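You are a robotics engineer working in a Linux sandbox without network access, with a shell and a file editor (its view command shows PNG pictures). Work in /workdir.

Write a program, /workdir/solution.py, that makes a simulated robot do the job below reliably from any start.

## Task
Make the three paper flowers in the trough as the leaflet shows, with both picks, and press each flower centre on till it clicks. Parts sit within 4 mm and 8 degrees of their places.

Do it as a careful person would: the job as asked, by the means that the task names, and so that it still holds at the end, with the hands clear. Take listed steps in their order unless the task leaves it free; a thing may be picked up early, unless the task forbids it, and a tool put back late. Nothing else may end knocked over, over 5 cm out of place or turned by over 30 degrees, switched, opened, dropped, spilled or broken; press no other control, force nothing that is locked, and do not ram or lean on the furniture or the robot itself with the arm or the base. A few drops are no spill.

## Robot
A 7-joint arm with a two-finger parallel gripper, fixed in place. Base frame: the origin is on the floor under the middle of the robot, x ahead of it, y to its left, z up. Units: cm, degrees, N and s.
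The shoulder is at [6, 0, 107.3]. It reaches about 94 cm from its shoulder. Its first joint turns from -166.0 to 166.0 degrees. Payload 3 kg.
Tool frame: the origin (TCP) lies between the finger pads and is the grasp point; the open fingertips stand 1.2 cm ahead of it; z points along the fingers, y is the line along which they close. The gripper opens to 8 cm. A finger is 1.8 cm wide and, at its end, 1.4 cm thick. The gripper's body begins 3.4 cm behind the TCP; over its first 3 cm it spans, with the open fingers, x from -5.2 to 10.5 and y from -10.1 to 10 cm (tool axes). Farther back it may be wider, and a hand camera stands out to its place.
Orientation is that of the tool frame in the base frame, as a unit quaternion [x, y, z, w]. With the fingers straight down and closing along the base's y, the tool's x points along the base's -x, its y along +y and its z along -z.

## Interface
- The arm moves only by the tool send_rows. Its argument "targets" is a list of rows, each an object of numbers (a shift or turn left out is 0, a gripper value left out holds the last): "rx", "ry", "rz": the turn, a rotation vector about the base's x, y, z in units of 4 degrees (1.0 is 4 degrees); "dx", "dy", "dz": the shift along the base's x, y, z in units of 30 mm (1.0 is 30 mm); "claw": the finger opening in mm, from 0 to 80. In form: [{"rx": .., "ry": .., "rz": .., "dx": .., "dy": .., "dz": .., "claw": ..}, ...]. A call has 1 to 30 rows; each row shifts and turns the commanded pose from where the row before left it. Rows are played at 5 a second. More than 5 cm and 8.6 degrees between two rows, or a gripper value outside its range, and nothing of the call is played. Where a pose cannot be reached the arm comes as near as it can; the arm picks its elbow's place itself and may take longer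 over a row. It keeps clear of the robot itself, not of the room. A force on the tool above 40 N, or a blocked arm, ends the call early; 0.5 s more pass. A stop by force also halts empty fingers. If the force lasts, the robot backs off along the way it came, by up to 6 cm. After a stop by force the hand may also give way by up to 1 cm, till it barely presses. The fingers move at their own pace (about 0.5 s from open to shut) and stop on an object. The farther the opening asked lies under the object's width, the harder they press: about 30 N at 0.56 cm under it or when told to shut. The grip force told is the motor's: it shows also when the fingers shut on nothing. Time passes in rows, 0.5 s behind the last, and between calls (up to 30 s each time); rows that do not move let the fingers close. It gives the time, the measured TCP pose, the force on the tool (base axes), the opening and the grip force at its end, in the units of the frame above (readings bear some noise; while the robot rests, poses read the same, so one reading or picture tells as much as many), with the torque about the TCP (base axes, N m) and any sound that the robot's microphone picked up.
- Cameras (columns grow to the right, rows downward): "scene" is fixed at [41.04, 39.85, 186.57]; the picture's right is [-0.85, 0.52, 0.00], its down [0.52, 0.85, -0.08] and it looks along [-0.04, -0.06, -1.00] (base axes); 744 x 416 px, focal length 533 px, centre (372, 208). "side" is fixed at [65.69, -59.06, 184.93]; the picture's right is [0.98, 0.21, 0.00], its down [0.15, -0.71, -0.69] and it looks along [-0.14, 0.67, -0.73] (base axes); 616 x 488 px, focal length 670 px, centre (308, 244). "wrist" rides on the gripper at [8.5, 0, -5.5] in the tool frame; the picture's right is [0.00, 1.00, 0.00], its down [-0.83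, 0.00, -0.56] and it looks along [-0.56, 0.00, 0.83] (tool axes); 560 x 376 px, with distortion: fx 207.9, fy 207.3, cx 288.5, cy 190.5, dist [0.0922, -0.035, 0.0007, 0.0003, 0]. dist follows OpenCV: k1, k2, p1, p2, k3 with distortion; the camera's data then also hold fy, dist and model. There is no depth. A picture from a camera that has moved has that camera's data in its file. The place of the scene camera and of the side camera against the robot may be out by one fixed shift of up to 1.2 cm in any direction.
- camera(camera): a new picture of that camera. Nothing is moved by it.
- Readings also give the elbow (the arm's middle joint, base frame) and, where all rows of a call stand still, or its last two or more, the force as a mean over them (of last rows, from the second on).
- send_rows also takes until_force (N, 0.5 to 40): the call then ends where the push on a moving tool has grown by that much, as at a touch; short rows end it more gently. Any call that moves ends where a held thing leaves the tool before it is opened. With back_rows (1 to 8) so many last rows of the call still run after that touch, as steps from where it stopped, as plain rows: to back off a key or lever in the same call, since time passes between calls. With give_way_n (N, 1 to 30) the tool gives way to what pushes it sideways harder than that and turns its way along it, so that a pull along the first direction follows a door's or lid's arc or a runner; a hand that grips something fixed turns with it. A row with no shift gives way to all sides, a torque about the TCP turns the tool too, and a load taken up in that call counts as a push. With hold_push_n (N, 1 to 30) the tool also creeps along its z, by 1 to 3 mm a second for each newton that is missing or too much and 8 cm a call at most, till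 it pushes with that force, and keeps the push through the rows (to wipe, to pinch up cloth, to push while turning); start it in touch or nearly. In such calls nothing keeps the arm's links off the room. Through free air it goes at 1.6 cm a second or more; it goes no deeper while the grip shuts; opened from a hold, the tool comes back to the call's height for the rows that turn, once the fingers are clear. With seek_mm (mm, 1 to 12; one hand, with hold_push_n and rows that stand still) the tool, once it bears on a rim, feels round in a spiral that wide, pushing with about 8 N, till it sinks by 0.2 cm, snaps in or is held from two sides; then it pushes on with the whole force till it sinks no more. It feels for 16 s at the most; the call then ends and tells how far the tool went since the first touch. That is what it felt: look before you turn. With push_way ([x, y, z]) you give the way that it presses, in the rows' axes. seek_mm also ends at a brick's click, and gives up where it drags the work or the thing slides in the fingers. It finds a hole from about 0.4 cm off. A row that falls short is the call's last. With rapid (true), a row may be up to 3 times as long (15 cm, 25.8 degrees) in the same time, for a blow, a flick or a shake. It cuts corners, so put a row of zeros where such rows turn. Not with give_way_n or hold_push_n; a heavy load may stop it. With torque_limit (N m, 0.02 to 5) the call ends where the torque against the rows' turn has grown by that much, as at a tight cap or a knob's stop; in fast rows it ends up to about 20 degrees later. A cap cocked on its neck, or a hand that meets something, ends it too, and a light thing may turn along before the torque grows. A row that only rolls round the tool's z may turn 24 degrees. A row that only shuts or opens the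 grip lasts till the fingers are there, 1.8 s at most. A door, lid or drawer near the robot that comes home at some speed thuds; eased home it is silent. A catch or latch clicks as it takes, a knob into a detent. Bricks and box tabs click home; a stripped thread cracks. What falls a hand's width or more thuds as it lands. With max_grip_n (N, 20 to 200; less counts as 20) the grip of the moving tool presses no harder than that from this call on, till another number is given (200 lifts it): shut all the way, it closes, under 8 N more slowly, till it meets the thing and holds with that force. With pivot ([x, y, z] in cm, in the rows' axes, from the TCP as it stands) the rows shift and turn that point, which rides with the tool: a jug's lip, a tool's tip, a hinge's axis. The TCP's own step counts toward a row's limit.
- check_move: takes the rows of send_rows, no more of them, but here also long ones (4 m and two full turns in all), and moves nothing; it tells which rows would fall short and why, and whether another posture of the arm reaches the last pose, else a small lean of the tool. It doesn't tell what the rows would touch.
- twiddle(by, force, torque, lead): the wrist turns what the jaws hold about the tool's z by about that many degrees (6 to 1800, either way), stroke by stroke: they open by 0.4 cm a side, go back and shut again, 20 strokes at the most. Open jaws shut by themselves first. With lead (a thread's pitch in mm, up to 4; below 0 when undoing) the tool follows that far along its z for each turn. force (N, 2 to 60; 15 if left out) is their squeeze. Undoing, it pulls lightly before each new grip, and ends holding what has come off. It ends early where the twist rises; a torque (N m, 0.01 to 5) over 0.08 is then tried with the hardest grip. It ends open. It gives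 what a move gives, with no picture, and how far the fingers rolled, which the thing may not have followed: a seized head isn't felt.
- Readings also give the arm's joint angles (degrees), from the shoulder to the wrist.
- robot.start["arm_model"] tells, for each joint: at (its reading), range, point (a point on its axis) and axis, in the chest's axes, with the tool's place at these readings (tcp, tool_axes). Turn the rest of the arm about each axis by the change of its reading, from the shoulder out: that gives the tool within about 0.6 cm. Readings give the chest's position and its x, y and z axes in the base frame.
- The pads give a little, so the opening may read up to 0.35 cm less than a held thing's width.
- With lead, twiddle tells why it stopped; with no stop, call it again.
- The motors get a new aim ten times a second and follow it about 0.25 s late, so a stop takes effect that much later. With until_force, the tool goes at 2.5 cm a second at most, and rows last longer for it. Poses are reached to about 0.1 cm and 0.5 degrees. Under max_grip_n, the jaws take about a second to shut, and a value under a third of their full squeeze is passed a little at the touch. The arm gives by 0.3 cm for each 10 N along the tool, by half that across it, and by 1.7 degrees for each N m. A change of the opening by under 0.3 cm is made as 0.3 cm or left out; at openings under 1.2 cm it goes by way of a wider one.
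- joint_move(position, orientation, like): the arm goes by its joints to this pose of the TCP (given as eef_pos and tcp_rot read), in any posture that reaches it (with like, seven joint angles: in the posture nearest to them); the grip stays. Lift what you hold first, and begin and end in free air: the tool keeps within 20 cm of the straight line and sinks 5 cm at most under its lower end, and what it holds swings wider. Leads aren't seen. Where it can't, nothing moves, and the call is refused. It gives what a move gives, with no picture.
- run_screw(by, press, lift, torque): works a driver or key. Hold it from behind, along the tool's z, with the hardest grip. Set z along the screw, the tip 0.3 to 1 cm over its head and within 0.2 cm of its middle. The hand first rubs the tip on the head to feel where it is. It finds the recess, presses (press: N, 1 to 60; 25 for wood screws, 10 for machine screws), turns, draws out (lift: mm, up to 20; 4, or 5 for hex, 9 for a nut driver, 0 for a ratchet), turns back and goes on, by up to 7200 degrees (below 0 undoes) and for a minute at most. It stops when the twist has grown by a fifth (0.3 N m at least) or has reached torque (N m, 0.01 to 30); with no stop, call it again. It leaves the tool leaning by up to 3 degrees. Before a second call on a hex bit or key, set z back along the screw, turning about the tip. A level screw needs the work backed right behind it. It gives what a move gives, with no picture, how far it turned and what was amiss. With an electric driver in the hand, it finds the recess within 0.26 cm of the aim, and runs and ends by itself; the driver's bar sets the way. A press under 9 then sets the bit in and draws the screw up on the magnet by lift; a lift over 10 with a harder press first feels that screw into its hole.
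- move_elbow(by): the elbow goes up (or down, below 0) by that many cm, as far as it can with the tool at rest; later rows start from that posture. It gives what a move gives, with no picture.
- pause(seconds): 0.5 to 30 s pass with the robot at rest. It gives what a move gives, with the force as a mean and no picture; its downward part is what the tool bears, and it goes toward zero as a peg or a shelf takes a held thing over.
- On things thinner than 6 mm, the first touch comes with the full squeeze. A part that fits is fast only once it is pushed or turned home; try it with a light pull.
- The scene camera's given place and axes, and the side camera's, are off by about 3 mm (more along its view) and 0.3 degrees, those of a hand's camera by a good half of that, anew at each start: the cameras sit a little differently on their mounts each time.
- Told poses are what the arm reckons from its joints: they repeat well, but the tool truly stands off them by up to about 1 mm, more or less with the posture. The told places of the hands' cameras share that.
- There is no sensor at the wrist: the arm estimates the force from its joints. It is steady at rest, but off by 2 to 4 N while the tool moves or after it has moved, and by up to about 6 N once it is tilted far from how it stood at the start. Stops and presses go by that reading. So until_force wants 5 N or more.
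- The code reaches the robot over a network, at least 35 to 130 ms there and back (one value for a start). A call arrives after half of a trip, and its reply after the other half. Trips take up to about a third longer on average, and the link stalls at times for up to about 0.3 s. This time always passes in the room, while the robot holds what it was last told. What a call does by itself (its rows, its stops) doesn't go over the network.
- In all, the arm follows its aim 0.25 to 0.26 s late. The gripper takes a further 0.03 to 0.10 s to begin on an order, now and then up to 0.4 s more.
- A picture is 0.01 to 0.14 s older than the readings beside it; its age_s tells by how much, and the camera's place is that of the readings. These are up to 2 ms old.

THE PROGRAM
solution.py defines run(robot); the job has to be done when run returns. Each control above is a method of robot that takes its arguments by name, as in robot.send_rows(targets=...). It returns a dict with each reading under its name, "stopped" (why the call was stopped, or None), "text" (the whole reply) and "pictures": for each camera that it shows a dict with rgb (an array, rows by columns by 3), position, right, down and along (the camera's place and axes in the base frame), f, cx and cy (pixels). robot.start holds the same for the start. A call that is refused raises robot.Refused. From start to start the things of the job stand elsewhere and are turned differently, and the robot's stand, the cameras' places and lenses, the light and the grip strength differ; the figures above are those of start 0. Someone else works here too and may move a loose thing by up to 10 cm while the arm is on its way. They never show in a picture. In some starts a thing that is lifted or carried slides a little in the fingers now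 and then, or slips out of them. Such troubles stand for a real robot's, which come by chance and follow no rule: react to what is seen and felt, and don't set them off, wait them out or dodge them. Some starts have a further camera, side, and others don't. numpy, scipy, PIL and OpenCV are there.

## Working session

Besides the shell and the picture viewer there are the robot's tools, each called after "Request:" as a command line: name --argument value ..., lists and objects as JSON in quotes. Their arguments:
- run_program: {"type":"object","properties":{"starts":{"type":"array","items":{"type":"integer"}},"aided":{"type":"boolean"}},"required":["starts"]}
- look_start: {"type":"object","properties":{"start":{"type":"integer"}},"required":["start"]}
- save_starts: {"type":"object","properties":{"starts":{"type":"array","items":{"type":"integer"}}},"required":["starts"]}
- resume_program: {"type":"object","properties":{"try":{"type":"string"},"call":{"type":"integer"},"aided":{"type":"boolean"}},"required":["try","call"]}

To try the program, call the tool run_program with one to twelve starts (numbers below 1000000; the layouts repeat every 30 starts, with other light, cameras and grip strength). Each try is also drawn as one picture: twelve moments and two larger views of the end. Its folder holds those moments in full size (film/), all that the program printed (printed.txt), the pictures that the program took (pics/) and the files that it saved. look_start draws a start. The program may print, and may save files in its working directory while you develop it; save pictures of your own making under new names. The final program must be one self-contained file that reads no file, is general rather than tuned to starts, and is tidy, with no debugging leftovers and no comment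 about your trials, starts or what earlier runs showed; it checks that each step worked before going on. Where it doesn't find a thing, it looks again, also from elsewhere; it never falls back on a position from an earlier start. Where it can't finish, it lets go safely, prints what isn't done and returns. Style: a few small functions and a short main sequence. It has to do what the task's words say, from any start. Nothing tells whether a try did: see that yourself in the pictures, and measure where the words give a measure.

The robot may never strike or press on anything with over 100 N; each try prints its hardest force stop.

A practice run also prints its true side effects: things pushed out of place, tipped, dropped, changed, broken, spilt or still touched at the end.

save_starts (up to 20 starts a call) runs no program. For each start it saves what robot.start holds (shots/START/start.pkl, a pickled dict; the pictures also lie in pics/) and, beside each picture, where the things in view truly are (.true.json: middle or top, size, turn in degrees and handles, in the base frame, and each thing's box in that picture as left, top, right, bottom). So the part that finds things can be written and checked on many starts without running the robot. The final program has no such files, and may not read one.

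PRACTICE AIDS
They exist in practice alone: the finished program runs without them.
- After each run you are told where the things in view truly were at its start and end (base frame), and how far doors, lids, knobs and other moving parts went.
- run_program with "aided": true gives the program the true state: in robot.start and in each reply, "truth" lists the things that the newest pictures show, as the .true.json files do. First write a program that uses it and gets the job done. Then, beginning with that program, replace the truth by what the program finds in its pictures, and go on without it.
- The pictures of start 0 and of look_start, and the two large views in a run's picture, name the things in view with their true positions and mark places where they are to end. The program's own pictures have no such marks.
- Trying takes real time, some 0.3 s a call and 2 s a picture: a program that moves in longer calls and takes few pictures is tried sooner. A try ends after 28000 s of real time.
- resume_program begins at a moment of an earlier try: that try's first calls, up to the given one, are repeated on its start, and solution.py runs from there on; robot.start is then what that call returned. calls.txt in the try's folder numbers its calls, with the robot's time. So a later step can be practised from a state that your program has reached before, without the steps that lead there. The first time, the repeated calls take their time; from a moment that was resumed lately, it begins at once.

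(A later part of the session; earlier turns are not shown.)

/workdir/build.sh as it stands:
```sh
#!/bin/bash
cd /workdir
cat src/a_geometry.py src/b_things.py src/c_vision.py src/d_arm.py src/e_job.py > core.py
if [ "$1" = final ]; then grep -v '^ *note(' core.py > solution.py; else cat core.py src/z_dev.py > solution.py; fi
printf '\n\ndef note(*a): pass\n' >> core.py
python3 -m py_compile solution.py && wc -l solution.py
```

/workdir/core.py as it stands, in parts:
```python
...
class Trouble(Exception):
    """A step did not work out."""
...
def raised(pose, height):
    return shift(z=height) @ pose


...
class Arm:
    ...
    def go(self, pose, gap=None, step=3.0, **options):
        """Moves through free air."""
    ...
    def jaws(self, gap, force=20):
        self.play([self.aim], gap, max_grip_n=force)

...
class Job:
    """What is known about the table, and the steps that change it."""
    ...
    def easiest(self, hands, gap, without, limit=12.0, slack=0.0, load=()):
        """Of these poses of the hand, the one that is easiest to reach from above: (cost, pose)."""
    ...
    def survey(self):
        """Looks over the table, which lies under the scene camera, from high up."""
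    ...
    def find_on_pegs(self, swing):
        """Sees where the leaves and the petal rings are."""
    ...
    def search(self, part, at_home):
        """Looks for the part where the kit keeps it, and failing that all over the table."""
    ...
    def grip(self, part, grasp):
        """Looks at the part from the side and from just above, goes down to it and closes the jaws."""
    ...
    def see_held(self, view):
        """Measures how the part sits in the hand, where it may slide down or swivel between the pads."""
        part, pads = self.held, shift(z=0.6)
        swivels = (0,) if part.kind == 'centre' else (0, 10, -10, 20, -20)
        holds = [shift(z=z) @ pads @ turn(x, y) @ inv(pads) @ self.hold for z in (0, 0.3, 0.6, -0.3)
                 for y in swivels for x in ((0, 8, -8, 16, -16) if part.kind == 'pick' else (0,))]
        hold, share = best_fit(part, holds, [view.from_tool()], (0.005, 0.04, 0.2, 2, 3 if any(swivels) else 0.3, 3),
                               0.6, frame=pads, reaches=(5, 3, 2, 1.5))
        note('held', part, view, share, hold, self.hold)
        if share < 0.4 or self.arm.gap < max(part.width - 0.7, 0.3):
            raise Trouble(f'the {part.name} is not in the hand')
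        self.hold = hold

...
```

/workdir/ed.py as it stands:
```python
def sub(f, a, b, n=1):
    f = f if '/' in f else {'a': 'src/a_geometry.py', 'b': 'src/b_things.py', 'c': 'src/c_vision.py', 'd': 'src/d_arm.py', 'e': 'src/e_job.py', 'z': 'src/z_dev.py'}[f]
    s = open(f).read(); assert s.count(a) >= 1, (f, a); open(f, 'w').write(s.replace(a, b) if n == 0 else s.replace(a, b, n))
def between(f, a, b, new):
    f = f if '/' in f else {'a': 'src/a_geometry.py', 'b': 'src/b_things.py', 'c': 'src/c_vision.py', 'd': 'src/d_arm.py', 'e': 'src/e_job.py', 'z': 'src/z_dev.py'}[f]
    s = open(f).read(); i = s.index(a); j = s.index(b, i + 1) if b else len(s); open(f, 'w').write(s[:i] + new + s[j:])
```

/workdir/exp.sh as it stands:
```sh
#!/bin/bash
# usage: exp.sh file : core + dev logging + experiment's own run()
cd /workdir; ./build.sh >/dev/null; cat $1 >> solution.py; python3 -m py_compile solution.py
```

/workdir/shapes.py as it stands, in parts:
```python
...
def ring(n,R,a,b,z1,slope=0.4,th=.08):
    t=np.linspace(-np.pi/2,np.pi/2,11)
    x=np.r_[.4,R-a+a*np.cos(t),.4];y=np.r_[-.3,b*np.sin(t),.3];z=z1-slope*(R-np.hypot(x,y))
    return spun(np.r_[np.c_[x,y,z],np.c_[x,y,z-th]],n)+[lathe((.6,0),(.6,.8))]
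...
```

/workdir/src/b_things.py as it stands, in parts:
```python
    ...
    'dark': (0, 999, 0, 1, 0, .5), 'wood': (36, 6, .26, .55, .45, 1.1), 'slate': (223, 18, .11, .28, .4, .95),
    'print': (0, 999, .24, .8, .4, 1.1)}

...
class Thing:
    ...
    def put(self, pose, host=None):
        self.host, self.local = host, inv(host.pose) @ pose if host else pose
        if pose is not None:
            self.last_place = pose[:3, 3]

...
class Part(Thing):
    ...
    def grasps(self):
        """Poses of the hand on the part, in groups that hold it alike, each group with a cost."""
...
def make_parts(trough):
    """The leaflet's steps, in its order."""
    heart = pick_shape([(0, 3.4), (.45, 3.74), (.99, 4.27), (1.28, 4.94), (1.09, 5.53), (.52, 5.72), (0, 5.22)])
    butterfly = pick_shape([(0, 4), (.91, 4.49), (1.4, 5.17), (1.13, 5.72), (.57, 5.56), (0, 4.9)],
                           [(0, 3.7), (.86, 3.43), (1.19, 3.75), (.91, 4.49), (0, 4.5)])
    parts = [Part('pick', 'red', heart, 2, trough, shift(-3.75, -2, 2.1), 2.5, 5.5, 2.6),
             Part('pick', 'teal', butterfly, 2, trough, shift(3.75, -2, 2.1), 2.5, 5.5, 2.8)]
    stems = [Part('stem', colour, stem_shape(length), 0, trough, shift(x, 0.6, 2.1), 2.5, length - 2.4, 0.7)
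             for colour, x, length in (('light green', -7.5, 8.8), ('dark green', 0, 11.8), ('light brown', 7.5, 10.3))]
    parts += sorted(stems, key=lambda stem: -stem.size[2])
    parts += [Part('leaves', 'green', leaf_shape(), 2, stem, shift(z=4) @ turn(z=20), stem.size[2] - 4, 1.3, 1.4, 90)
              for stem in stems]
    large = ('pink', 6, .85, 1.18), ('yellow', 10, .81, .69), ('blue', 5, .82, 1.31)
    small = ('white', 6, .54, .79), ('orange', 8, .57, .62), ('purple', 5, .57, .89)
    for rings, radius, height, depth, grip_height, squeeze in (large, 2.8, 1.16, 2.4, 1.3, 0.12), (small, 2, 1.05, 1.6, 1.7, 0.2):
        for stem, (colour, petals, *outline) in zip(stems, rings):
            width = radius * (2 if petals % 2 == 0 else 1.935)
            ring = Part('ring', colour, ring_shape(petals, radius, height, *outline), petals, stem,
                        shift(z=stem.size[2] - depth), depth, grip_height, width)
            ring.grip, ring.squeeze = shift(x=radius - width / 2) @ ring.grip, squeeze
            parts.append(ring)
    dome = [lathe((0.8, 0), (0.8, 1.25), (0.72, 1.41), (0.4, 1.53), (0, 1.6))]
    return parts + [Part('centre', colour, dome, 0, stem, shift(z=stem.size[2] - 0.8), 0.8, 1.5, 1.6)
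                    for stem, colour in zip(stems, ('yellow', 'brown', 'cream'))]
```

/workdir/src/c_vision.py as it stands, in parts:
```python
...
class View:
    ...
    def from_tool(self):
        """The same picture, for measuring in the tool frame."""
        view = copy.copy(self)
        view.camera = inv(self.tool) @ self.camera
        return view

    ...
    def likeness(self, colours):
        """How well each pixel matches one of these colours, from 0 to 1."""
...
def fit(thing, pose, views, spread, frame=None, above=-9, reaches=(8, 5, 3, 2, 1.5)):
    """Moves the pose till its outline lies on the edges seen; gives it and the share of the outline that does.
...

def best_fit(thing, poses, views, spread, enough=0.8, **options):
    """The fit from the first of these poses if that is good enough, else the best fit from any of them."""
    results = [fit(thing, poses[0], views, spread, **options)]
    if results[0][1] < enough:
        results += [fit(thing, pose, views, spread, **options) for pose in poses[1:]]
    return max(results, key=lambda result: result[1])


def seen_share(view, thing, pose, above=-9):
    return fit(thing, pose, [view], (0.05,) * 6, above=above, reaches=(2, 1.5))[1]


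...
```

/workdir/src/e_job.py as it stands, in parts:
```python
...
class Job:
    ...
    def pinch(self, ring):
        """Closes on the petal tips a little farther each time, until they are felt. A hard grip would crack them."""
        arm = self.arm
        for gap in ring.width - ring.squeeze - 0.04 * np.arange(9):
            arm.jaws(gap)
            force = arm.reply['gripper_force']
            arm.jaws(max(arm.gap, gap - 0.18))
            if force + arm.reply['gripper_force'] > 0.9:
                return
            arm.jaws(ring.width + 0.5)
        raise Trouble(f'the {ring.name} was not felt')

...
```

```bash
cd /workdir && cat > tmp/pinch.py <<'E'
import re, glob, sys
for d in sorted(sum([glob.glob(f'runs/{p}*') for p in sys.argv[1:]], [])):
    L = open(d + '/log.txt').read().split('\n')
    for i, l in enumerate(L):
        if ' rest ' in l and 'ring' in l:
            j = i - 1
            while j > 0 and ' n9 ' not in L[j] and ' n10 ' not in L[j]: j -= 1
            seq = [re.search(r'gap ([\d.]+) ([\d.]+)(.*)', x) for x in L[j + 1:i] if 'gap' in x]
            after = [re.search(r'gap ([\d.]+) ([\d.]+)(.*)', x) for x in L[i + 1:i + 4] if 'gap' in x]
            f = lambda m: f"{m[1]}/{m[2]}" + ('C' if 'crack' in m[3] else '') + ('L' if 'left' in m[3] else '')
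            print(l.split()[2].ljust(7), d[5:], ' '.join(map(f, seq)), '|', ' '.join(map(f, after)))
E
python3 tmp/pinch.py 034 028 029 03[0-3] | sort -s -k1,1
```

```text
blue    034_start0 5.28/0.6 5.28/0.8 | 5.28/0.8 5.28/0.4 5.28/0.7
blue    034_start16 5.31/0.7 5.31/0.5 | 5.31/0.2 5.31/0.6 5.31/0.1
blue    034_start21 5.3/0.7 5.3/0.2 5.9/0.0 5.16/1.1 5.16/0.9 | 5.16/0.6 5.16/1.0 5.16/1.1
blue    034_start9 5.32/0.8 5.32/0.8 | 5.32/0.3 5.32/1.1 5.32/0.2
orange  034_start0 3.86/2.3 3.83/2.1 | 3.83/2.3 3.83/2.2 3.83/3.0
orange  034_start16 3.81/2.0 3.81/2.8 | 3.81/2.4 3.81/3.0 3.81/2.0
orange  034_start21 3.84/0.1L 3.84/0.1 4.54/0.1 3.74/1.3 3.74/0.8 | 3.74/0.5 3.74/1.1 3.74/1.0
orange  034_start9 3.88/1.9 3.88/1.8 | 3.88/2.2 3.88/1.3 3.88/2.0
pink    028_start5 5.48/0.7 5.48/1.0 | 5.48/0.5 5.48/0.5 5.48/0.2
pink    028_start7 5.35/2.4 5.31/0.2 | 5.31/1.5 5.31/1.3 5.31/0.4
pink    034_start0 5.39/2.8 5.31/1.3 | 5.31/0.9 5.31/1.6 5.31/1.3
pink    034_start16 5.61/0.1 5.61/0.0 6.09/0.0 5.34/1.2 5.34/1.1 | 5.34/0.8 5.34/1.0 5.34/1.0
pink    034_start21 5.33/2.8 5.28/1.2 | 5.28/1.6 5.28/1.2 5.28/1.7
pink    034_start9 5.53/0.1 5.56/0.9 | 5.56/0.9 5.53/0.9 5.56/0.5
purple  034_start0 3.33/2.1L 3.62/0.1 | 3.36/6.0L 3.36/5.6 3.36/6.3
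purple  034_start16 3.69/0.1CL 3.69/0.0 4.41/0.1 3.63/0.1 3.63/0.0 4.32/0.2 3.63/0.0 3.63/0.1 4.41/0.2 3.54/1.2 3.54/0.5 | 3.54/0.4 3.54/0.9 3.54/0.5
purple  034_start21 3.72/2.1 3.72/1.4 | 3.72/2.0 3.72/2.0 3.72/2.0
purple  034_start9 3.74/1.5 3.74/1.9 | 3.74/1.9 3.74/1.4 3.74/2.2
white   028_start5 3.86/1.9 3.86/1.8 | 3.86/2.0 3.86/2.0 3.86/2.3
white   028_start7 3.79/4.2 3.77/3.8L | 3.77/4.2 3.77/3.5 3.77/3.9
white   034_start0 3.86/2.9 3.86/3.1 | 3.86/2.5 3.86/2.2 3.86/2.0
white   034_start16 3.87/1.8 3.87/2.4 | 3.87/2.6 3.87/2.5 3.87/2.3
white   034_start21 3.6/28.7 3.62/3.3L | 3.62/3.5 3.62/3.7 3.62/3.2
white   034_start9 3.88/2.1 3.88/1.6 | 3.88/2.2 3.88/2.0 3.88/1.9
yellow  028_start5 5.39/3.7 5.31/2.1 | 5.31/1.1 5.31/1.5 5.31/0.9
yellow  028_start7 5.49/0.8 5.49/0.9 | 5.49/0.6 5.49/0.8 5.49/1.3
yellow  034_start0 5.31/1.0 5.31/1.3 | 5.31/1.4 5.31/1.5 5.31/1.3
yellow  034_start16 5.31/1.1 5.34/1.3L | 5.34/1.2 5.34/0.9 5.34/1.2
yellow  034_start21 5.47/0.9 5.45/0.4 | 5.45/1.1 5.45/0.6 5.45/0.6
yellow  034_start9 5.35/1.7 5.32/1.0 | 5.32/1.1 5.32/1.1 5.32/1.6
```

```bash
cd /workdir && python3 tmp/pinch.py 027 026 025 024 | sort -s -k1,1 | grep -E "^(white|orange|purple)"; ls runs | tr '\n' ' '; grep -l crack runs/*/log.txt
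```

```text
orange  027_start3 3.78/3.5 3.78/3.8 | 3.78/3.8 3.78/3.3 3.78/3.9
orange  027_start4 3.54/28.1 3.57/2.1C | 3.57/1.8 3.57/2.1 3.57/2.2
orange  027_start7 3.6/26.9 3.56/0.1C | 3.56/0.1 3.56/0.1 3.56/0.1
orange  027_start7 3.77/0.0 3.77/0.1 | 3.77/0.0 3.77/0.0 3.77/0.0
orange  027_start7 3.66/0.3 3.66/0.2 | 3.66/0.1 3.66/0.1 3.66/0.0
orange  027_start7 3.77/0.3 3.77/0.1 | 3.76/0.1 3.76/0.0 3.76/0.1
orange  027_start7 3.81/0.1 3.81/0.0 | 3.81/0.2 3.81/0.2 3.81/0.1
orange  027_start7 3.68/0.1 3.68/0.1 | 3.67/0.2 3.67/0.1 3.67/0.1
orange  027_start8 3.78/8.0 3.86/2.2 | 3.86/2.2 3.86/2.3 3.86/2.2
purple  027_start3 3.57/8.5 3.65/3.7 | 3.65/3.5 3.65/3.3 3.65/3.3
purple  027_start4 3.54/12.7 3.48/0.4CL | 3.54/1.0 3.54/0.6 3.54/1.0
purple  027_start8 3.63/4.5 3.63/3.7 | 3.63/4.5 3.63/4.6 3.63/4.6
white   027_start3 3.78/4.0 3.78/3.8 | 3.78/4.2 3.78/3.9 3.78/3.7
white   027_start4 3.75/4.9 3.75/4.7 | 3.75/5.7 3.75/5.5 3.75/5.2
white   027_start7 3.68/11.7 3.36/2.9CL | 3.68/0.8 3.68/0.4 3.68/0.9
white   027_start8 3.78/3.7 3.82/4.2 | 3.82/3.5 3.82/3.8 3.82/4.0
003_start1 004_start0 005_start0 006_start0 007_start0 008_start0 009_start0 010_start0 010_start2 010_start5 011_start0 011_start2 011_start4 012_start0 013_start30 013_start33 013_start37 013_start41 013_start51 013_start59 014_start30 014_start34 015_start0 016_start0 016_start1 017_start0 018_start0 019_start0 020_start0 021_start0 022_start0 023_start0 024_start0 024_start1 024_start2 024_start3 025_start1 025_start2 026_start1 026_start2 027_start3 027_start4 027_start5 027_start6 027_start7 027_start8 028_start5 028_start7 029_start2 030_start6 031_start6 032_start6 033_start6 034_start0 034_start16 034_start19 034_start21 034_start3 034_start9 runs/027_start4/log.txt
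runs/027_start7/log.txt
runs/034_start16/log.txt
```

```bash
cd /workdir && cat tmp/e_from.py && cat > tmp/e_pinch.py <<'E'


def trial(self, ring):
    arm = self.arm
    for sq in (0.06, 0.09, 0.12, 0.15, 0.18, 0.21):
        out = []
        for k in range(7):
            arm.jaws(ring.width - sq)
            r = arm.reply
            out.append(f"{r['finger_gap']}/{r['gripper_force']}" + 'C' * ('crack' in r['text']) + 'L' * ('left' in r['text']))
            arm.jaws(ring.width + (0.5 if k % 2 else 0.8))
        print(ring.name, f'{ring.width - sq:.2f}', *out)
        if any('C' in o for o in out): break
Job.pinch = trial
def real_run(robot):
    job = Job(robot); job.survey()
    job.racks.put(job.rack_tray.pose)
    job.find_on_pegs(0)
    for part in job.parts[11:14]:
        hand = job.easiest(next(part.grasps())[1], part.width + 0.8, (part,))[1]
        job.grip(part, inv(part.pose) @ hand)
        job.arm.go(raised(job.arm.aim, 4))
E
./exp.sh tmp/e_pinch.py
```

```text
def real_run(robot):
    robot.start = dict(robot.start); robot.start['pictures'] = robot.camera(camera='scene')['pictures']
    T = STATE['truth']; tr = [t for t in T if 'trough' in t['name']][0]
    job = Job(robot); arm = job.arm
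    arm.go(raised(arm.aim, max(100 - arm.aim[2, 3], 0)), 8)
    real_find, Job.find_trough = Job.find_trough, lambda s: None
    job.survey(); Job.find_trough = real_find
    job.trough.put(shift(*tr['centre'][:2], 75) @ turn(z=tr['yaw'] + FLIP))
    for part in job.parts[:DONE]:
        part.put(part.base.pose @ part.seat, part.base); job.done.append(part)
        if part.base is job.trough:
            marks = job.trough.marks
            marks.pop(np.argmin([norm(mark.mean(0)[:2] - part.seat[:2, 3]) for mark in marks]))
    job.find_trough()
    try:
        for part in job.parts[DONE:UNTIL]: job.mount(part)
    except Trouble as e: print('FAILED', e)
    job.withdraw()
```

Request:
run_program --starts '[16,21,0,4]'

```text
start 16: the program ran to its end; ended at 280 s after 265 calls; force stops 0; side effects: flowers inner broken; picture: runs/035_start16/film.png
truly, at the start (base frame, cm): flower trough middle [38.4, 32.1, 77.4], turned -50.0 degrees; short stem middle [69.7, 21.6, 79.9], turned -42.0 degrees; leaf pair middle [20.4, 47.3, 76.7], turned -58.0 degrees; large petal ring middle [27.7, 65.3, 76.9], turned -48.0 degrees; small petal ring middle [26.7, 53.0, 76.8], turned -48.0 degrees; long stem middle [74.6, 17.2, 81.4], turned -42.0 degrees; leaf pair middle [14.7, 53.6, 76.7], turned -43.0 degrees; large petal ring middle [22.0, 71.6, 76.9], turned -48.0 degrees; small petal ring middle [21.0, 59.3, 76.8], turned -48.0 degrees; medium stem middle [64.9, 25.9, 80.6], turned -42.0 degrees; leaf pair middle [9.0, 59.9, 76.7], turned -28.0 degrees; large petal ring middle [33.5, 59.0, 76.9], turned -48.0 degrees; small petal ring middle [15.4, 65.5, 76.8], turned -48.0 degrees; heart pick middle [66.3, 12.5, 78.3], turned -42.0 degrees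; butterfly pick middle [60.7, 17.6, 78.3], turned -42.0 degrees; flower centre middle [75.3, 20.2, 76.3], turned 112.0 degrees
truly, at the end (base frame, cm): flower trough middle [38.4, 32.1, 77.4], turned -50.0 degrees; short stem middle [69.7, 21.6, 79.9], turned -42.0 degrees; leaf pair middle [20.4, 47.3, 76.7], turned -58.0 degrees; large petal ring middle [27.7, 65.3, 76.9], turned -48.0 degrees; small petal ring middle [26.6, 53.0, 76.8], turned -47.0 degrees; long stem middle [74.6, 17.2, 81.4], turned -42.0 degrees; leaf pair middle [14.7, 53.6, 76.7], turned -43.0 degrees; large petal ring middle [22.0, 71.6, 76.9], turned -48.0 degrees; small petal ring middle [21.0, 59.3, 76.8], turned -49.0 degrees; medium stem middle [64.9, 25.9, 80.6], turned -42.0 degrees; leaf pair middle [9.0, 59.9, 76.7], turned -28.0 degrees; large petal ring middle [33.5, 58.9, 76.9], turned -48.0 degrees; small petal ring middle [15.4, 65.6, 76.8], turned -48.0 degrees; heart pick middle [66.3, 12.5, 78.3], turned -42.0 degrees; butterfly pick middle [60.7, 17.6, 78.3], turned -42.0 degrees; flower centre middle [75.3, 20.2, 76.3], turned 112.0 degrees
white ring 3.94 3.93/1.1 3.96/0.7 3.96/0.1 3.96/0.1 3.96/0.1 3.96/0.0 3.96/0.0
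white ring 3.91 3.87/0.2 3.87/0.1 3.87/0.1 3.87/0.0 3.87/0.0 3.87/0.0 3.87/0.1
white ring 3.88 3.9/0.0 3.9/0.0 3.99/0.0 3.9/0.1 3.99/0.1 3.9/0.1 3.99/0.1
white ring 3.85 3.9/0.0 3.9/0.0 3.99/0.1 3.9/0.2 3.99/0.2 3.84/1.0 3.78/1.5
white ring 3.82 3.81/1.2 3.81/1.4 3.84/1.1 3.87/0.8 3.96/0.0 3.87/0.5 3.96/0.1
white ring 3.79 3.81/0.5 3.81/1.6 3.75/0.0 3.78/0.0 3.72/1.2 3.84/0.1 3.75/0.8
orange ring 3.94 3.99/1.2 3.81/4.9 3.99/0.1 3.93/0.8 4.02/0.1 3.96/1.1 3.99/1.1
orange ring 3.91 3.93/1.8 3.93/0.8 4.02/0.0 3.78/3.5 3.9/1.6 3.93/1.5 4.02/0.1
orange ring 3.88 3.78/3.4 3.75/3.9 3.78/4.2 3.9/0.8 3.75/4.2 3.75/3.9 3.78/3.3
orange ring 3.85 3.75/4.0 3.66/6.4L 3.87/0.0 3.87/0.0 3.96/0.0 3.87/0.1 3.96/0.1
orange ring 3.82 3.87/0.0 3.87/0.0 3.96/0.0 3.87/0.0 3.96/0.0 3.87/0.0 3.96/0.2
orange ring 3.79 3.78/0.7 3.78/0.7 3.99/0.1 3.81/1.0 3.75/1.4 3.78/1.5 3.96/0.0
purple ring 3.81 3.81/0.9 3.84/0.5 3.84/0.7 3.66/3.9 3.81/1.3 3.84/0.6 3.87/0.4
purple ring 3.78 3.81/2.1 3.69/5.4 3.66/3.5 3.78/2.4 3.81/1.6 3.78/1.7L 3.87/0.1
purple ring 3.75 3.63/3.5 3.78/1.3 3.87/0.0 3.63/4.1 3.63/3.8 3.78/1.4 3.87/0.1
purple ring 3.72 3.75/1.7 3.66/5.2 3.69/0.0C 3.72/0.0 3.9/0.0 3.72/0.1 3.63/0.0
calls 265 pics 10 cpu 6 done 0

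start 21: the program ran to its end; ended at 299 s after 292 calls; force stops 0; side effects: none; picture: runs/035_start21/film.png
truly, at the start (base frame, cm): flower trough middle [49.0, 37.5, 77.4], turned -126.0 degrees; short stem middle [76.2, 16.6, 79.9], turned -44.0 degrees; leaf pair middle [30.1, 40.6, 76.7], turned -55.0 degrees; large petal ring middle [36.6, 58.9, 76.9], turned -45.0 degrees; small petal ring middle [36.2, 46.6, 76.8], turned -45.0 degrees; long stem middle [80.8, 12.0, 81.4], turned -44.0 degrees; leaf pair middle [24.1, 46.6, 76.7], turned -40.0 degrees; large petal ring middle [30.6, 65.0, 76.9], turned -45.0 degrees; small petal ring middle [30.2, 52.6, 76.8], turned -45.0 degrees; medium stem middle [71.5, 21.1, 80.6], turned -44.0 degrees; leaf pair middle [18.1, 52.6, 76.7], turned -25.0 degrees; large petal ring middle [42.6, 52.8, 76.9], turned -45.0 degrees; small petal ring middle [24.2, 58.6, 76.8], turned -45.0 degrees; heart pick middle [72.4, 7.7, 78.3], turned -44.0 degrees; butterfly pick middle [67.0, 13.0, 78.3], turned -44.0 degrees; flower centre middle [81.9, 27.8, 75.8], turned 164.0 degrees
truly, at the end (base frame, cm): flower trough middle [49.0, 37.5, 77.4], turned -126.0 degrees; short stem middle [76.2, 16.6, 79.9], turned -44.0 degrees; leaf pair middle [30.1, 40.6, 76.7], turned -55.0 degrees; large petal ring middle [36.6, 58.9, 76.9], turned -45.0 degrees; small petal ring middle [36.1, 46.6, 76.8], turned -45.0 degrees; long stem middle [80.8, 12.0, 81.4], turned -44.0 degrees; leaf pair middle [24.1, 46.6, 76.7], turned -40.0 degrees; large petal ring middle [30.6, 65.0, 76.9], turned -45.0 degrees; small petal ring middle [30.1, 52.6, 76.8], turned -45.0 degrees; medium stem middle [71.5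, 21.1, 80.6], turned -44.0 degrees; leaf pair middle [18.1, 52.6, 76.7], turned -25.0 degrees; large petal ring middle [42.6, 52.9, 76.9], turned -45.0 degrees; small petal ring middle [24.2, 58.6, 76.8], turned -45.0 degrees; heart pick middle [72.4, 7.7, 78.3], turned -44.0 degrees; butterfly pick middle [67.0, 13.0, 78.3], turned -44.0 degrees; flower centre middle [81.9, 27.8, 75.8], turned 164.0 degrees
white ring 3.94 3.94/1.7 3.96/1.0 3.89/0.1 3.89/0.1 3.89/0.1 3.89/0.1 3.89/0.1
white ring 3.91 3.91/0.1 3.96/0.1 3.96/0.1 3.89/1.3 3.89/0.6 3.91/0.1 4.01/0.1
white ring 3.88 3.86/0.5 3.89/0.3 3.98/0.0 3.94/0.0 4.03/0.1 3.86/0.8 3.89/0.6
white ring 3.85 3.72/4.2 3.84/1.2 3.79/2.0 3.89/0.3 4.01/0.1 3.84/0.9 3.79/1.9
white ring 3.82 3.82/1.0 3.79/0.1 3.98/0.2 3.82/0.1 3.82/0.0 3.82/0.1 4.03/0.0
white ring 3.79 3.82/0.2 3.82/0.2 3.82/0.2 3.77/0.7 3.72/1.4 3.82/0.0 3.82/0.1
orange ring 3.94 3.96/1.2 3.84/5.4 3.94/1.3 3.96/1.4 3.96/0.2 3.82/4.1 3.91/1.2
orange ring 3.91 3.46/18.0 3.94/0.0 4.03/0.1 3.94/0.1 4.03/0.0 3.94/0.0 3.94/0.0
orange ring 3.88 3.94/0.0 3.86/0.6 3.86/0.4 3.86/0.0 3.86/0.0 3.89/0.0 4.01/0.0
orange ring 3.85 3.84/0.6 3.84/0.9 3.96/0.0 3.86/0.1 3.86/0.6 3.86/0.1 3.96/0.2
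orange ring 3.82 3.79/1.4 3.82/0.7 3.84/0.9 3.86/0.1 3.96/0.0 3.86/0.3 3.96/0.1
orange ring 3.79 3.79/0.6 3.82/0.1 3.74/1.5 3.79/0.6 3.79/1.4 3.82/0.0 3.77/1.7
purple ring 3.81 3.79/0.9 3.82/0.9 3.91/0.0 3.84/0.5 3.84/0.6 3.79/0.8 3.89/0.0
purple ring 3.78 3.65/3.6 3.79/1.3 3.89/0.1 3.74/0.1 3.74/0.0 3.74/0.0 3.74/0.0
purple ring 3.75 3.79/0.0 3.79/0.0 3.79/0.1 3.79/0.2 3.89/0.0 3.79/0.0 3.89/0.1
purple ring 3.72 3.72/0.5 3.72/0.0 3.91/0.0 3.7/0.7 3.72/0.7 3.72/0.0 3.65/1.0
purple ring 3.69 3.67/0.7 3.7/0.3 3.72/0.2 3.72/0.1 3.65/0.9 3.74/0.1 3.84/0.1
purple ring 3.66 3.65/0.6 3.67/0.5 3.7/0.3 3.72/0.1 3.91/0.1 3.7/0.6 3.65/0.3
calls 292 pics 10 cpu 4 done 0

start 0: the program ran to its end; ended at 322 s after 292 calls; force stops 0; side effects: none; picture: runs/035_start0/film.png
truly, at the start (base frame, cm): flower trough middle [50.8, 32.3, 77.4], turned -110.0 degrees; short stem middle [77.1, 15.6, 79.9], turned -45.0 degrees; leaf pair middle [26.1, 41.4, 76.7], turned -56.0 degrees; large petal ring middle [32.8, 59.7, 76.9], turned -46.0 degrees; small petal ring middle [32.2, 47.3, 76.8], turned -46.0 degrees; long stem middle [81.7, 11.0, 81.4], turned -45.0 degrees; leaf pair middle [20.2, 47.5, 76.7], turned -41.0 degrees; large petal ring middle [26.9, 65.8, 76.9], turned -46.0 degrees; small petal ring middle [26.3, 53.4, 76.8], turned -46.0 degrees; medium stem middle [72.6, 20.2, 80.6], turned -45.0 degrees; leaf pair middle [14.3, 53.7, 76.7], turned -26.0 degrees; large petal ring middle [38.8, 53.5, 76.9], turned -46.0 degrees; small petal ring middle [20.5, 59.5, 76.8], turned -46.0 degrees; heart pick middle [73.3, 6.8, 78.3], turned -45.0 degrees; butterfly pick middle [68.0, 12.1, 78.3], turned -45.0 degrees; flower centre middle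 [59.8, 3.0, 76.3], turned 115.0 degrees
truly, at the end (base frame, cm): flower trough middle [50.8, 32.3, 77.4], turned -110.0 degrees; short stem middle [77.1, 15.6, 79.9], turned -45.0 degrees; leaf pair middle [26.1, 41.4, 76.7], turned -56.0 degrees; large petal ring middle [32.9, 59.7, 76.9], turned -46.0 degrees; small petal ring middle [32.3, 47.3, 76.8], turned -46.0 degrees; long stem middle [81.7, 11.0, 81.4], turned -45.0 degrees; leaf pair middle [20.2, 47.5, 76.7], turned -41.0 degrees; large petal ring middle [27.0, 65.8, 76.9], turned -46.0 degrees; small petal ring middle [26.4, 53.4, 76.8], turned -46.0 degrees; medium stem middle [72.6, 20.2, 80.6], turned -45.0 degrees; leaf pair middle [14.3, 53.7, 76.7], turned -26.0 degrees; large petal ring middle [38.8, 53.5, 76.9], turned -46.0 degrees; small petal ring middle [20.6, 59.5, 76.8], turned -46.0 degrees; heart pick middle [73.3, 6.8, 78.3], turned -45.0 degrees; butterfly pick middle [68.0, 12.1, 78.3], turned -45.0 degrees; flower centre middle [59.8, 3.0, 76.3], turned 115.0 degrees
white ring 3.94 3.94/1.2 3.97/0.6 3.97/0.1 3.94/0.1 3.94/0.0 3.94/0.1 3.94/0.1
white ring 3.91 3.94/0.0 3.89/1.0 3.94/0.9 3.94/0.5 3.94/0.0 3.94/0.0 3.94/0.1
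white ring 3.88 3.77/3.6 3.89/0.9 3.92/0.8 3.77/3.5 3.89/0.8 3.62/20.4 3.89/0.0
white ring 3.85 3.89/0.1 3.89/0.6 3.89/0.2 3.89/0.0 3.89/0.2 3.89/0.0 3.89/0.2
white ring 3.82 3.83/0.8 3.71/4.2 3.83/0.7 3.83/0.7 3.86/0.1 3.86/0.0 3.86/0.0
white ring 3.79 3.8/0.9 3.8/0.4 3.92/0.1 3.68/4.0 3.8/1.4 3.83/0.5 3.94/0.0
orange ring 3.94 3.97/1.3 3.83/3.7 3.94/0.5 3.97/0.5 3.83/3.9 3.94/0.6 3.97/0.5
orange ring 3.91 3.89/2.0L 3.94/0.9 3.83/4.3 3.8/3.4 3.94/1.2 3.8/3.4 3.94/1.3
orange ring 3.88 3.89/1.6 3.89/1.6 3.8/3.2 3.92/1.6 3.89/0.1 3.89/0.0 3.89/0.0
orange ring 3.85 3.89/0.1 3.89/0.1 3.89/0.1 3.89/0.1 3.89/0.1 3.89/0.1 3.89/0.1
orange ring 3.82 3.8/0.8 3.8/0.1 3.8/0.5 3.8/0.0 3.8/0.0 3.83/0.1 3.83/0.0
orange ring 3.79 3.77/0.4 3.77/0.6 3.8/0.1 3.8/0.0 3.8/0.1 3.8/0.1 3.8/0.0
purple ring 3.81 3.83/0.7 3.83/0.2 3.83/0.9 3.83/0.8 3.86/0.7 3.68/3.6 3.8/0.6
purple ring 3.78 3.68/4.1 3.8/0.1 3.8/0.0 3.83/0.0 3.83/0.0 3.83/0.0 3.83/0.1
purple ring 3.75 3.74/0.5 3.77/0.2 3.77/0.7 3.77/0.3 3.77/0.1 3.74/0.6 3.74/0.6
purple ring 3.72 3.77/0.3 3.71/1.2 3.74/1.0 3.74/0.7 3.74/0.9 3.77/0.2 3.77/0.0
purple ring 3.69 3.71/1.0 3.57/3.6 3.71/0.5 3.57/3.8 3.71/1.1 3.68/1.3 3.71/0.0
purple ring 3.66 3.65/0.0 3.68/0.5 3.68/1.0 3.68/0.0 3.8/0.0 3.65/1.0 3.68/0.6
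calls 292 pics 10 cpu 5 done 0

start 4: the program ran to its end; ended at 324 s after 292 calls; force stops 0; side effects: none; picture: runs/035_start4/film.png
truly, at the start (base frame, cm): flower trough middle [51.1, 31.4, 77.4], turned 161.0 degrees; short stem middle [82.5, 19.7, 79.9], turned -44.0 degrees; leaf pair middle [28.3, 45.5, 76.7], turned -60.0 degrees; large petal ring middle [36.2, 63.3, 76.9], turned -50.0 degrees; small petal ring middle [34.8, 51.0, 76.8], turned -50.0 degrees; long stem middle [87.2, 15.2, 81.4], turned -44.0 degrees; leaf pair middle [22.8, 51.9, 76.7], turned -45.0 degrees; large petal ring middle [30.6, 69.7, 76.9], turned -50.0 degrees; small petal ring middle [29.3, 57.4, 76.8], turned -50.0 degrees; medium stem middle [77.9, 24.2, 80.6], turned -44.0 degrees; leaf pair middle [17.3, 58.4, 76.7], turned -30.0 degrees; large petal ring middle [41.7, 56.7, 76.9], turned -50.0 degrees; small petal ring middle [23.8, 63.9, 76.8], turned -50.0 degrees; heart pick middle [78.8, 10.8, 78.3], turned -44.0 degrees; butterfly pick middle [73.4, 16.0, 78.3], turned -44.0 degrees; flower centre middle [77.9, 5.3, 76.3], turned 41.0 degrees
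truly, at the end (base frame, cm): flower trough middle [51.1, 31.4, 77.4], turned 161.0 degrees; short stem middle [82.5, 19.7, 79.9], turned -44.0 degrees; leaf pair middle [28.4, 45.5, 76.7], turned -60.0 degrees; large petal ring middle [36.2, 63.3, 76.9], turned -50.0 degrees; small petal ring middle [34.9, 51.0, 76.8], turned -49.0 degrees; long stem middle [87.2, 15.2, 81.4], turned -44.0 degrees; leaf pair middle [22.9, 51.9, 76.7], turned -45.0 degrees; large petal ring middle [30.7, 69.8, 76.9], turned -50.0 degrees; small petal ring middle [29.4, 57.4, 76.8], turned -50.0 degrees; medium stem middle [77.9, 24.2, 80.6], turned -44.0 degrees; leaf pair middle [17.4, 58.4, 76.7], turned -30.0 degrees; large petal ring middle [41.8, 56.8, 76.9], turned -50.0 degrees; small petal ring middle [23.9, 63.9, 76.8], turned -50.0 degrees; heart pick middle [78.8, 10.8, 78.3], turned -44.0 degrees; butterfly pick middle [73.4, 16.0, 78.3], turned -44.0 degrees; flower centre middle [77.9, 5.3, 76.3], turned 41.0 degrees
white ring 3.94 3.93/1.1 3.96/1.3 3.99/0.8 3.93/0.9 3.96/1.1 3.81/4.1 3.93/1.1
white ring 3.91 3.81/4.8 3.93/1.6 4.05/0.0 3.81/3.9 3.93/1.2 3.9/1.7 3.96/2.1
white ring 3.88 3.93/1.7 3.9/2.1 3.78/4.0 3.78/4.8 3.93/1.3 3.78/3.9 3.78/4.3
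white ring 3.85 3.87/1.7 3.51/22.2 3.87/0.1 3.87/0.2 3.87/0.2 3.9/0.1 3.99/0.1
white ring 3.82 3.81/0.6 3.87/0.0 3.87/0.0 3.81/0.5 3.75/1.7 3.81/0.7 3.75/2.3
white ring 3.79 3.78/0.7 3.81/0.9 3.75/1.3 3.78/0.9 3.84/0.9 3.66/4.2 3.96/0.0
orange ring 3.94 3.99/1.1 3.81/3.9 3.93/0.5 3.96/0.8 3.99/0.4 3.93/0.8 3.96/1.0
orange ring 3.91 3.93/1.3 3.78/3.6 3.93/0.9 3.78/3.6 3.93/1.0 3.93/0.1 3.93/0.4
orange ring 3.88 3.9/0.6 3.9/0.1 3.9/0.0 3.9/0.1 3.9/0.0 3.9/0.0 4.02/0.0
orange ring 3.85 3.84/1.3 3.9/0.6 3.99/0.1 3.9/0.1 3.99/0.1 3.69/3.6 3.99/0.0
orange ring 3.82 3.84/1.4 3.72/4.4 3.84/1.1 3.69/3.6 3.99/0.1 3.84/0.9 3.78/1.7L
orange ring 3.79 3.81/1.3 3.69/3.8 3.99/0.0 3.81/1.3 3.75/2.1L 3.81/1.5 3.69/4.9
purple ring 3.81 3.81/1.1 3.84/0.6 3.87/0.6 3.78/0.9 3.81/1.0 3.84/0.5 3.84/0.3
purple ring 3.78 3.78/0.7 3.78/0.0 3.78/0.1 3.78/0.0 3.78/0.1 3.78/0.0 3.78/0.0
purple ring 3.75 3.75/0.7 3.75/0.3 3.78/0.5 3.78/0.3 3.87/0.0 3.78/0.2 3.87/0.1
purple ring 3.72 3.75/1.0 3.75/0.4 3.87/0.1 3.72/1.1 3.75/0.5 3.78/0.4 3.87/0.0
purple ring 3.69 3.69/0.6 3.57/4.1 3.63/2.4 3.69/1.2L 3.66/1.8 3.69/1.6 3.57/4.3
purple ring 3.66 3.57/4.7 3.57/4.4 3.63/2.7L 3.69/1.7 3.66/2.0L 3.69/1.1 3.66/1.9L
calls 292 pics 10 cpu 4 done 0
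```

```bash
cd /workdir && python3 - <<'E'
from ed import *
sub('b', "(small, 2, 1.05, 1.6, 1.7, 0.2)", "(small, 2, 1.05, 1.6, 1.7, 0.06)")
between('e', "        arm = self.arm\n        for gap in ring.width", "        raise Trouble(f'the {ring.name} was not felt')", '''        arm, gap = self.arm, ring.width - ring.squeeze
        for _ in range(9):
            arm.jaws(gap)
            force = arm.reply['gripper_force']
            arm.jaws(max(arm.gap, gap - 0.18))
            if force + arm.reply['gripper_force'] > 0.9:
                return
            gap = np.clip(arm.gap - ring.squeeze, gap - ring.squeeze / 2, gap)
            arm.jaws(ring.width + 0.5)
''')
E
cat ed.py; grep -n -A14 "def pinch" src/e_job.py; python3 - <<'E'
import cv2, numpy as np
ims=[cv2.imread(f'/workdir/runs/034_start9/d{k:03d}_held.jpg')[330:620,420:740] for k in (115,116,118,119)]
cv2.imwrite('/workdir/tmp/v.png', cv2.resize(np.vstack([np.hstack(ims[:2]),np.hstack(ims[2:])]),None,fx=1.7,fy=1.7,interpolation=cv2.INTER_CUBIC))
E
```

```text
def sub(f, a, b, n=1):
    f = f if '/' in f else {'a': 'src/a_geometry.py', 'b': 'src/b_things.py', 'c': 'src/c_vision.py', 'd': 'src/d_arm.py', 'e': 'src/e_job.py', 'z': 'src/z_dev.py'}[f]
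    s = open(f).read(); assert s.count(a) >= 1, (f, a); open(f, 'w').write(s.replace(a, b) if n == 0 else s.replace(a, b, n))
def between(f, a, b, new):
    f = f if '/' in f else {'a': 'src/a_geometry.py', 'b': 'src/b_things.py', 'c': 'src/c_vision.py', 'd': 'src/d_arm.py', 'e': 'src/e_job.py', 'z': 'src/z_dev.py'}[f]
    s = open(f).read(); i = s.index(a); j = s.index(b, i + 1) if b else len(s); open(f, 'w').write(s[:i] + new + s[j:])
287:    def pinch(self, ring):
288-        """Closes on the petal tips a little farther each time, until they are felt. A hard grip would crack them."""
289-        arm, gap = self.arm, ring.width - ring.squeeze
290-        for _ in range(9):
291-            arm.jaws(gap)
292-            force = arm.reply['gripper_force']
293-            arm.jaws(max(arm.gap, gap - 0.18))
294-            if force + arm.reply['gripper_force'] > 0.9:
295-                return
296-            gap = np.clip(arm.gap - ring.squeeze, gap - ring.squeeze / 2, gap)
297-            arm.jaws(ring.width + 0.5)
298-        raise Trouble(f'the {ring.name} was not felt')
299-
300-    def make_room(self, part):
301-        """Draws the racks' tray a little from its place, by the short rack, so that the hand can get at the part."""
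```

View /workdir/tmp/v.png

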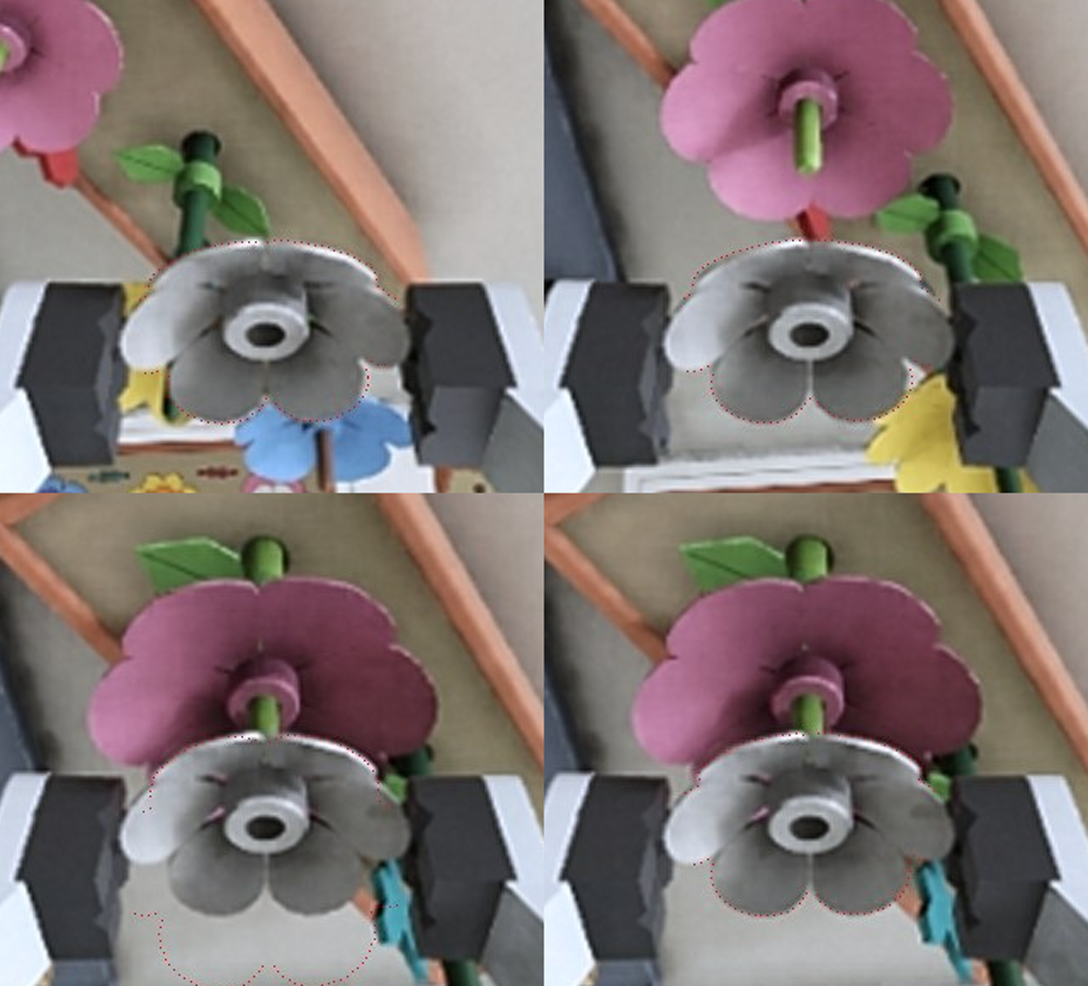

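```bash
cd /workdir && python3 - <<'E'
from ed import *
sub('c', '''        """The same picture, for measuring in the tool frame."""
        view = copy.copy(self)
        view.camera = inv(self.tool) @ self.camera
''', '''        """The same picture, for measuring in the tool frame. In the hand's shadow white looks grey."""
        view = copy.copy(self)
        view.camera, view.likenesses = inv(self.tool) @ self.camera, {'white': self.likeness(['grey'])}
''')
sub('b', "    'print': (0,", "    'grey': (0, 999, 0, .07, .38, 1.4), 'print': (0,")
between('c', "def best_fit", "def seen_share", '''def best_fit(thing, poses, views, spread, enough=0.8, favour=0.0, **options):
    """The fit from the first of these poses, unless that is not good enough and another is better by favour."""
    first = fit(thing, poses[0], views, spread, **options)
    others = [fit(thing, pose, views, spread, **options) for pose in poses[1:] if first[1] < enough]
    return max([first] + [other for other in others if other[1] > first[1] + favour], key=lambda result: result[1])


''')
sub('e', "0.6, frame=pads, reaches", "0.6, 0.15, frame=pads, reaches")
E
awk '/sits brown centre/,0' runs/034_start9/log.txt | grep -vE '^    #.*gap [0-9.]+ [0-9.]+$' | cut -c1-170 | head -90
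```

```text
sits brown centre 0.04 -0.0
tray 0.16 [132.8   12.03  75.  ] yaw 79.6 tilt 0.0
 p186 racks 0.91 [76.62 12.73 74.98] yaw 131.0 tilt 0.0 
 p188 found cream centre 0.72 [91.92 15.33 75.3 ] yaw 1.3 tilt 0.0 
 p190 close cream centre 0.50 [91.64 14.55 76.13] yaw 156.1 tilt 90.0 
#671 PLAN cream centre 35.00 None
#671 PLAN cream centre 35.00 None
#671 PLAN cream centre 35.00 None
#671 PLAN cream centre 35.00 None
TROUBLE no room to take the cream centre
 p192 found cream centre 0.74 [91.98 15.33 75.21] yaw -1.4 tilt 0.0 
 p194 close cream centre 0.40 [92.32 14.7  76.1 ] yaw -155.8 tilt 90.0 
 p196 found cream centre 0.61 [91.91 15.32 75.28] yaw -0.7 tilt 0.0 
 p198 close cream centre 0.40 [91.48 14.61 76.11] yaw 143.7 tilt 90.0 
 p200 found cream centre 0.64 [91.9  15.22 75.38] yaw 1.1 tilt 0.1 
 p202 close cream centre 0.50 [92.04 15.96 76.35] yaw 0.4 tilt 90.0 
 p204 found cream centre 0.14 [ 78.92 -19.43  80.02] yaw 136.2 tilt 90.0 
 p206 close cream centre 0.19 [ 79.06 -19.58  80.44] yaw 137.8 tilt 89.9 
 p208 found cream centre 0.14 [83.97 30.83 76.02] yaw -69.0 tilt 90.0 
 p210 close cream centre 0.34 [84.08 30.24 75.52] yaw -114.7 tilt 90.0 
 p212 found cream centre 0.10 [77.49 31.36 76.19] yaw -147.3 tilt 90.0 
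 p214 close cream centre 0.15 [77.16 31.25 75.75] yaw 156.8 tilt 90.0 
 p216 found cream centre 0.08 [77.   32.18 76.39] yaw -166.3 tilt 90.0 
 p218 found cream centre 0.09 [36.5  43.59 74.53] yaw 1.6 tilt 0.1 
 p220 found cream centre 0.10 [39.94 46.1  75.92] yaw -54.7 tilt 90.0 
 p222 close cream centre 0.28 [39.3  46.32 74.98] yaw 21.3 tilt 89.9 
 p224 found cream centre 0.77 [91.92 15.36 75.31] yaw -1.3 tilt 0.0 
 p226 close cream centre 0.61 [91.37 15.33 76.12] yaw 85.8 tilt 90.0 
#775 PLAN cream centre 35.00 None
#775 PLAN cream centre 35.00 None
#775 PLAN cream centre 35.00 None
#775 PLAN cream centre 35.00 None
TROUBLE no room to take the cream centre
 p228 found cream centre 0.56 [91.93 15.31 75.25] yaw -0.8 tilt 0.0 
 p230 close cream centre 0.50 [91.49 15.89 76.03] yaw 35.1 tilt 90.0 
 p232 found cream centre 0.67 [91.97 15.35 75.19] yaw -2.3 tilt 0.0 
 p234 close cream centre 0.41 [91.59 14.66 76.07] yaw 143.8 tilt 90.0 
 p236 found cream centre 0.64 [91.93 15.23 75.4 ] yaw 1.3 tilt 0.0 
 p238 close cream centre 0.73 [92.5  14.79 76.18] yaw -133.7 tilt 90.0 
#811 PLAN cream centre 35.00 None
#814 PLAN cream centre 26.66 heading 46 lean 22
 p240 found cream centre 0.73 [88.49 14.46 75.21] yaw -1.2 tilt 0.0 
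 p242 close cream centre 0.75 [88.54 14.5  75.35] yaw -0.8 tilt 0.1 
#839 PLAN cream centre 11.30 heading 44 lean 21
 p243 close cream centre 0.63 [88.5  14.53 75.35] yaw -0.5 tilt 0.1 
 p244 close cream centre 0.63 [88.29 14.51 75.5 ] yaw -0.0 tilt 0.1 
 p245 rest cream centre 0.38 [0.68 0.   1.72] change [0.01 0.   0.  ] 
 p246 held cream centre 0.66 [ 0.67 -0.    1.68] change [-0.   -0.   -0.05] [-0.11 -0.01  0.04] 
 p246 base trough 0.99 [56.11 28.03 75.  ] yaw 70.0 tilt 0.0 | err [0.01 0.03 0.02] yaw -0.0 true tilt 0
 p246 stem light brown stem 0.87 [58.1  35.28 77.11] yaw 70.2 tilt 0.1 | err [ 0.   -0.03  0.06] yaw -0.0 true tilt 0
 p247 held cream centre 0.82 [0.67 0.   1.68] change [-0.  0.  0.] [ 0.05 -0.01  0.05] 
 p247 base trough 0.49 [56.12 28.04 74.97] yaw 69.9 tilt 0.0 | err [ 0.02  0.04 -0.01] yaw -0.1 true tilt 0
TROUBLE the place of the cream centre was lost from sight
 p248 held cream centre 0.81 [0.67 0.   1.68] change [-0. -0.  0.] [ 0.07 -0.01  0.02] 
 p249 held cream centre 0.56 [ 0.67 -0.    1.68] change [-0. -0.  0.] [-0.   -0.01  0.01] 
 p249 base trough 0.94 [56.09 28.01 75.02] yaw 70.0 tilt 0.0 | err [-0.01  0.01  0.03] yaw 0.0 true tilt 0
 p249 stem light brown stem 1.00 [58.08 35.26 77.13] yaw 70.2 tilt 0.1 | err [-0.02 -0.05  0.08] yaw -0.0 true tilt 0
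 p250 held cream centre 0.84 [0.67 0.   1.68] change [-0.    0.   -0.01] [ 0.1  -0.01  0.04] 
 p250 base trough 0.49 [56.12 28.03 74.96] yaw 70.0 tilt 0.0 | err [ 0.02  0.03 -0.02] yaw -0.0 true tilt 0
TROUBLE the place of the cream centre was lost from sight
 p251 held cream centre 0.87 [0.67 0.   1.68] change [ 0.  0. -0.] [ 0.07 -0.01  0.05] 
 p252 held cream centre 0.55 [0.67 0.   1.79] change [-0.    0.    0.11] [ 0.   -0.01  0.05] 
 p252 base trough 0.95 [56.07 27.97 75.03] yaw 70.0 tilt 0.0 | err [-0.03 -0.03  0.05] yaw 0.0 true tilt 0
 p252 stem light brown stem 0.98 [58.07 35.23 77.14] yaw 70.2 tilt 0.1 | err [-0.03 -0.07  0.09] yaw -0.0 true tilt 0
 p253 held cream centre 0.80 [0.67 0.01 1.78] change [-0.    0.   -0.01] [ 0.1  -0.01 -0.01] 
 p253 base trough 0.52 [56.1  28.   74.97] yaw 69.9 tilt 0.0 | err [ 0.    0.   -0.01] yaw -0.1 true tilt 0
 p253 stem light brown stem 0.81 [58.1  35.25 77.08] yaw 70.1 tilt 0.1 | err [ 0.01 -0.04  0.03] yaw 0.0 true tilt 0
miss [ 0.04  0.01 -0.16] [-0.07  0.21 -0.04]
 p254 held cream centre 0.73 [0.67 0.01 1.77] change [-0.   -0.   -0.01] [ 0.28 -0.01 -0.12] 
 p254 base trough 0.50 [56.11 28.01 74.94] yaw 69.9 tilt 0.0 | err [ 0.02  0.02 -0.04] yaw -0.1 true tilt 0
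TROUBLE the place of the cream centre was lost from sight
 p255 held cream centre 0.72 [0.67 0.   1.77] change [-0. -0.  0.] [ 0.22 -0.01 -0.1 ] 
 p256 held cream centre 0.64 [0.67 0.   1.78] change [-0. -0.  0.] [ 0.05 -0.01 -0.15] 
 p256 base trough 0.95 [56.08 28.   74.99] yaw 69.9 tilt 0.0 | err [-0.02 -0.    0.01] yaw -0.1 true tilt 0
 p256 stem light brown stem 0.88 [58.08 35.25 77.11] yaw 70.1 tilt 0.2 | err [-0.   -0.04  0.06] yaw 0.0 true tilt 0
 p257 held cream centre 0.78 [0.67 0.   1.78] change [-0.  0.  0.] [-0.02 -0.01 -0.06] 
 p257 base trough 0.50 [56.1  28.02 74.96] yaw 69.9 tilt 0.0 | err [ 0.    0.02 -0.02] yaw -0.1 true tilt 0
TROUBLE the place of the cream centre was lost from sight
 p258 held cream centre 0.74 [0.67 0.   1.78] change [-0. -0. -0.] [ 0.08 -0.01 -0.17] 
 p259 held cream centre 0.48 [0.67 0.   1.82] change [-0.   -0.    0.04] [ 0.12 -0.    0.01] 
 p259 base trough 0.95 [56.1  27.99 75.02] yaw 70.1 tilt 0.0 | err [-0.   -0.01  0.04] yaw 0.1 true tilt 0
 p259 stem light brown stem 0.92 [58.08 35.25 77.13] yaw 70.3 tilt 0.1 | err [-0.02 -0.06  0.08] yaw 0.0 true tilt 0
 p260 held cream centre 0.72 [0.67 0.   1.78] change [-0.    0.   -0.04] [ 0.04 -0.01 -0.13] 
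 p260 base trough 0.52 [56.13 28.02 74.97] yaw 70.1 tilt 0.0 | err [ 0.03  0.02 -0.01] yaw 0.1 true tilt 0
 p260 stem light brown stem 0.80 [58.11 35.28 77.09] yaw 70.3 tilt 0.1 | err [ 0.01 -0.03  0.04] yaw 0.0 true tilt 0
miss [-0.01 -0.01 -0.16] [-0.28  0.11  0.03]
    #898 t1254 n1 [58.37 35.51 88.39] h70 e[0.16 0.04 0.73] F[-0.8, -1.2, 12.2] gap 1.5 20.9 heard: snap
 p261 base trough 0.98 [56.12 28.   75.06] yaw 70.2 tilt 0.0 | err [0.02 0.   0.07] yaw 0.2 true tilt 0
 p261 stem light brown stem 0.00 [58.08 35.26 77.17] yaw 70.4 tilt 0.1 | err [-0.02 -0.04  0.12] yaw -0.0 true tilt 0
 p261 check cream centre 0.98 [58.07 35.28 86.6 ] yaw 70.7 tilt 0.4 
```

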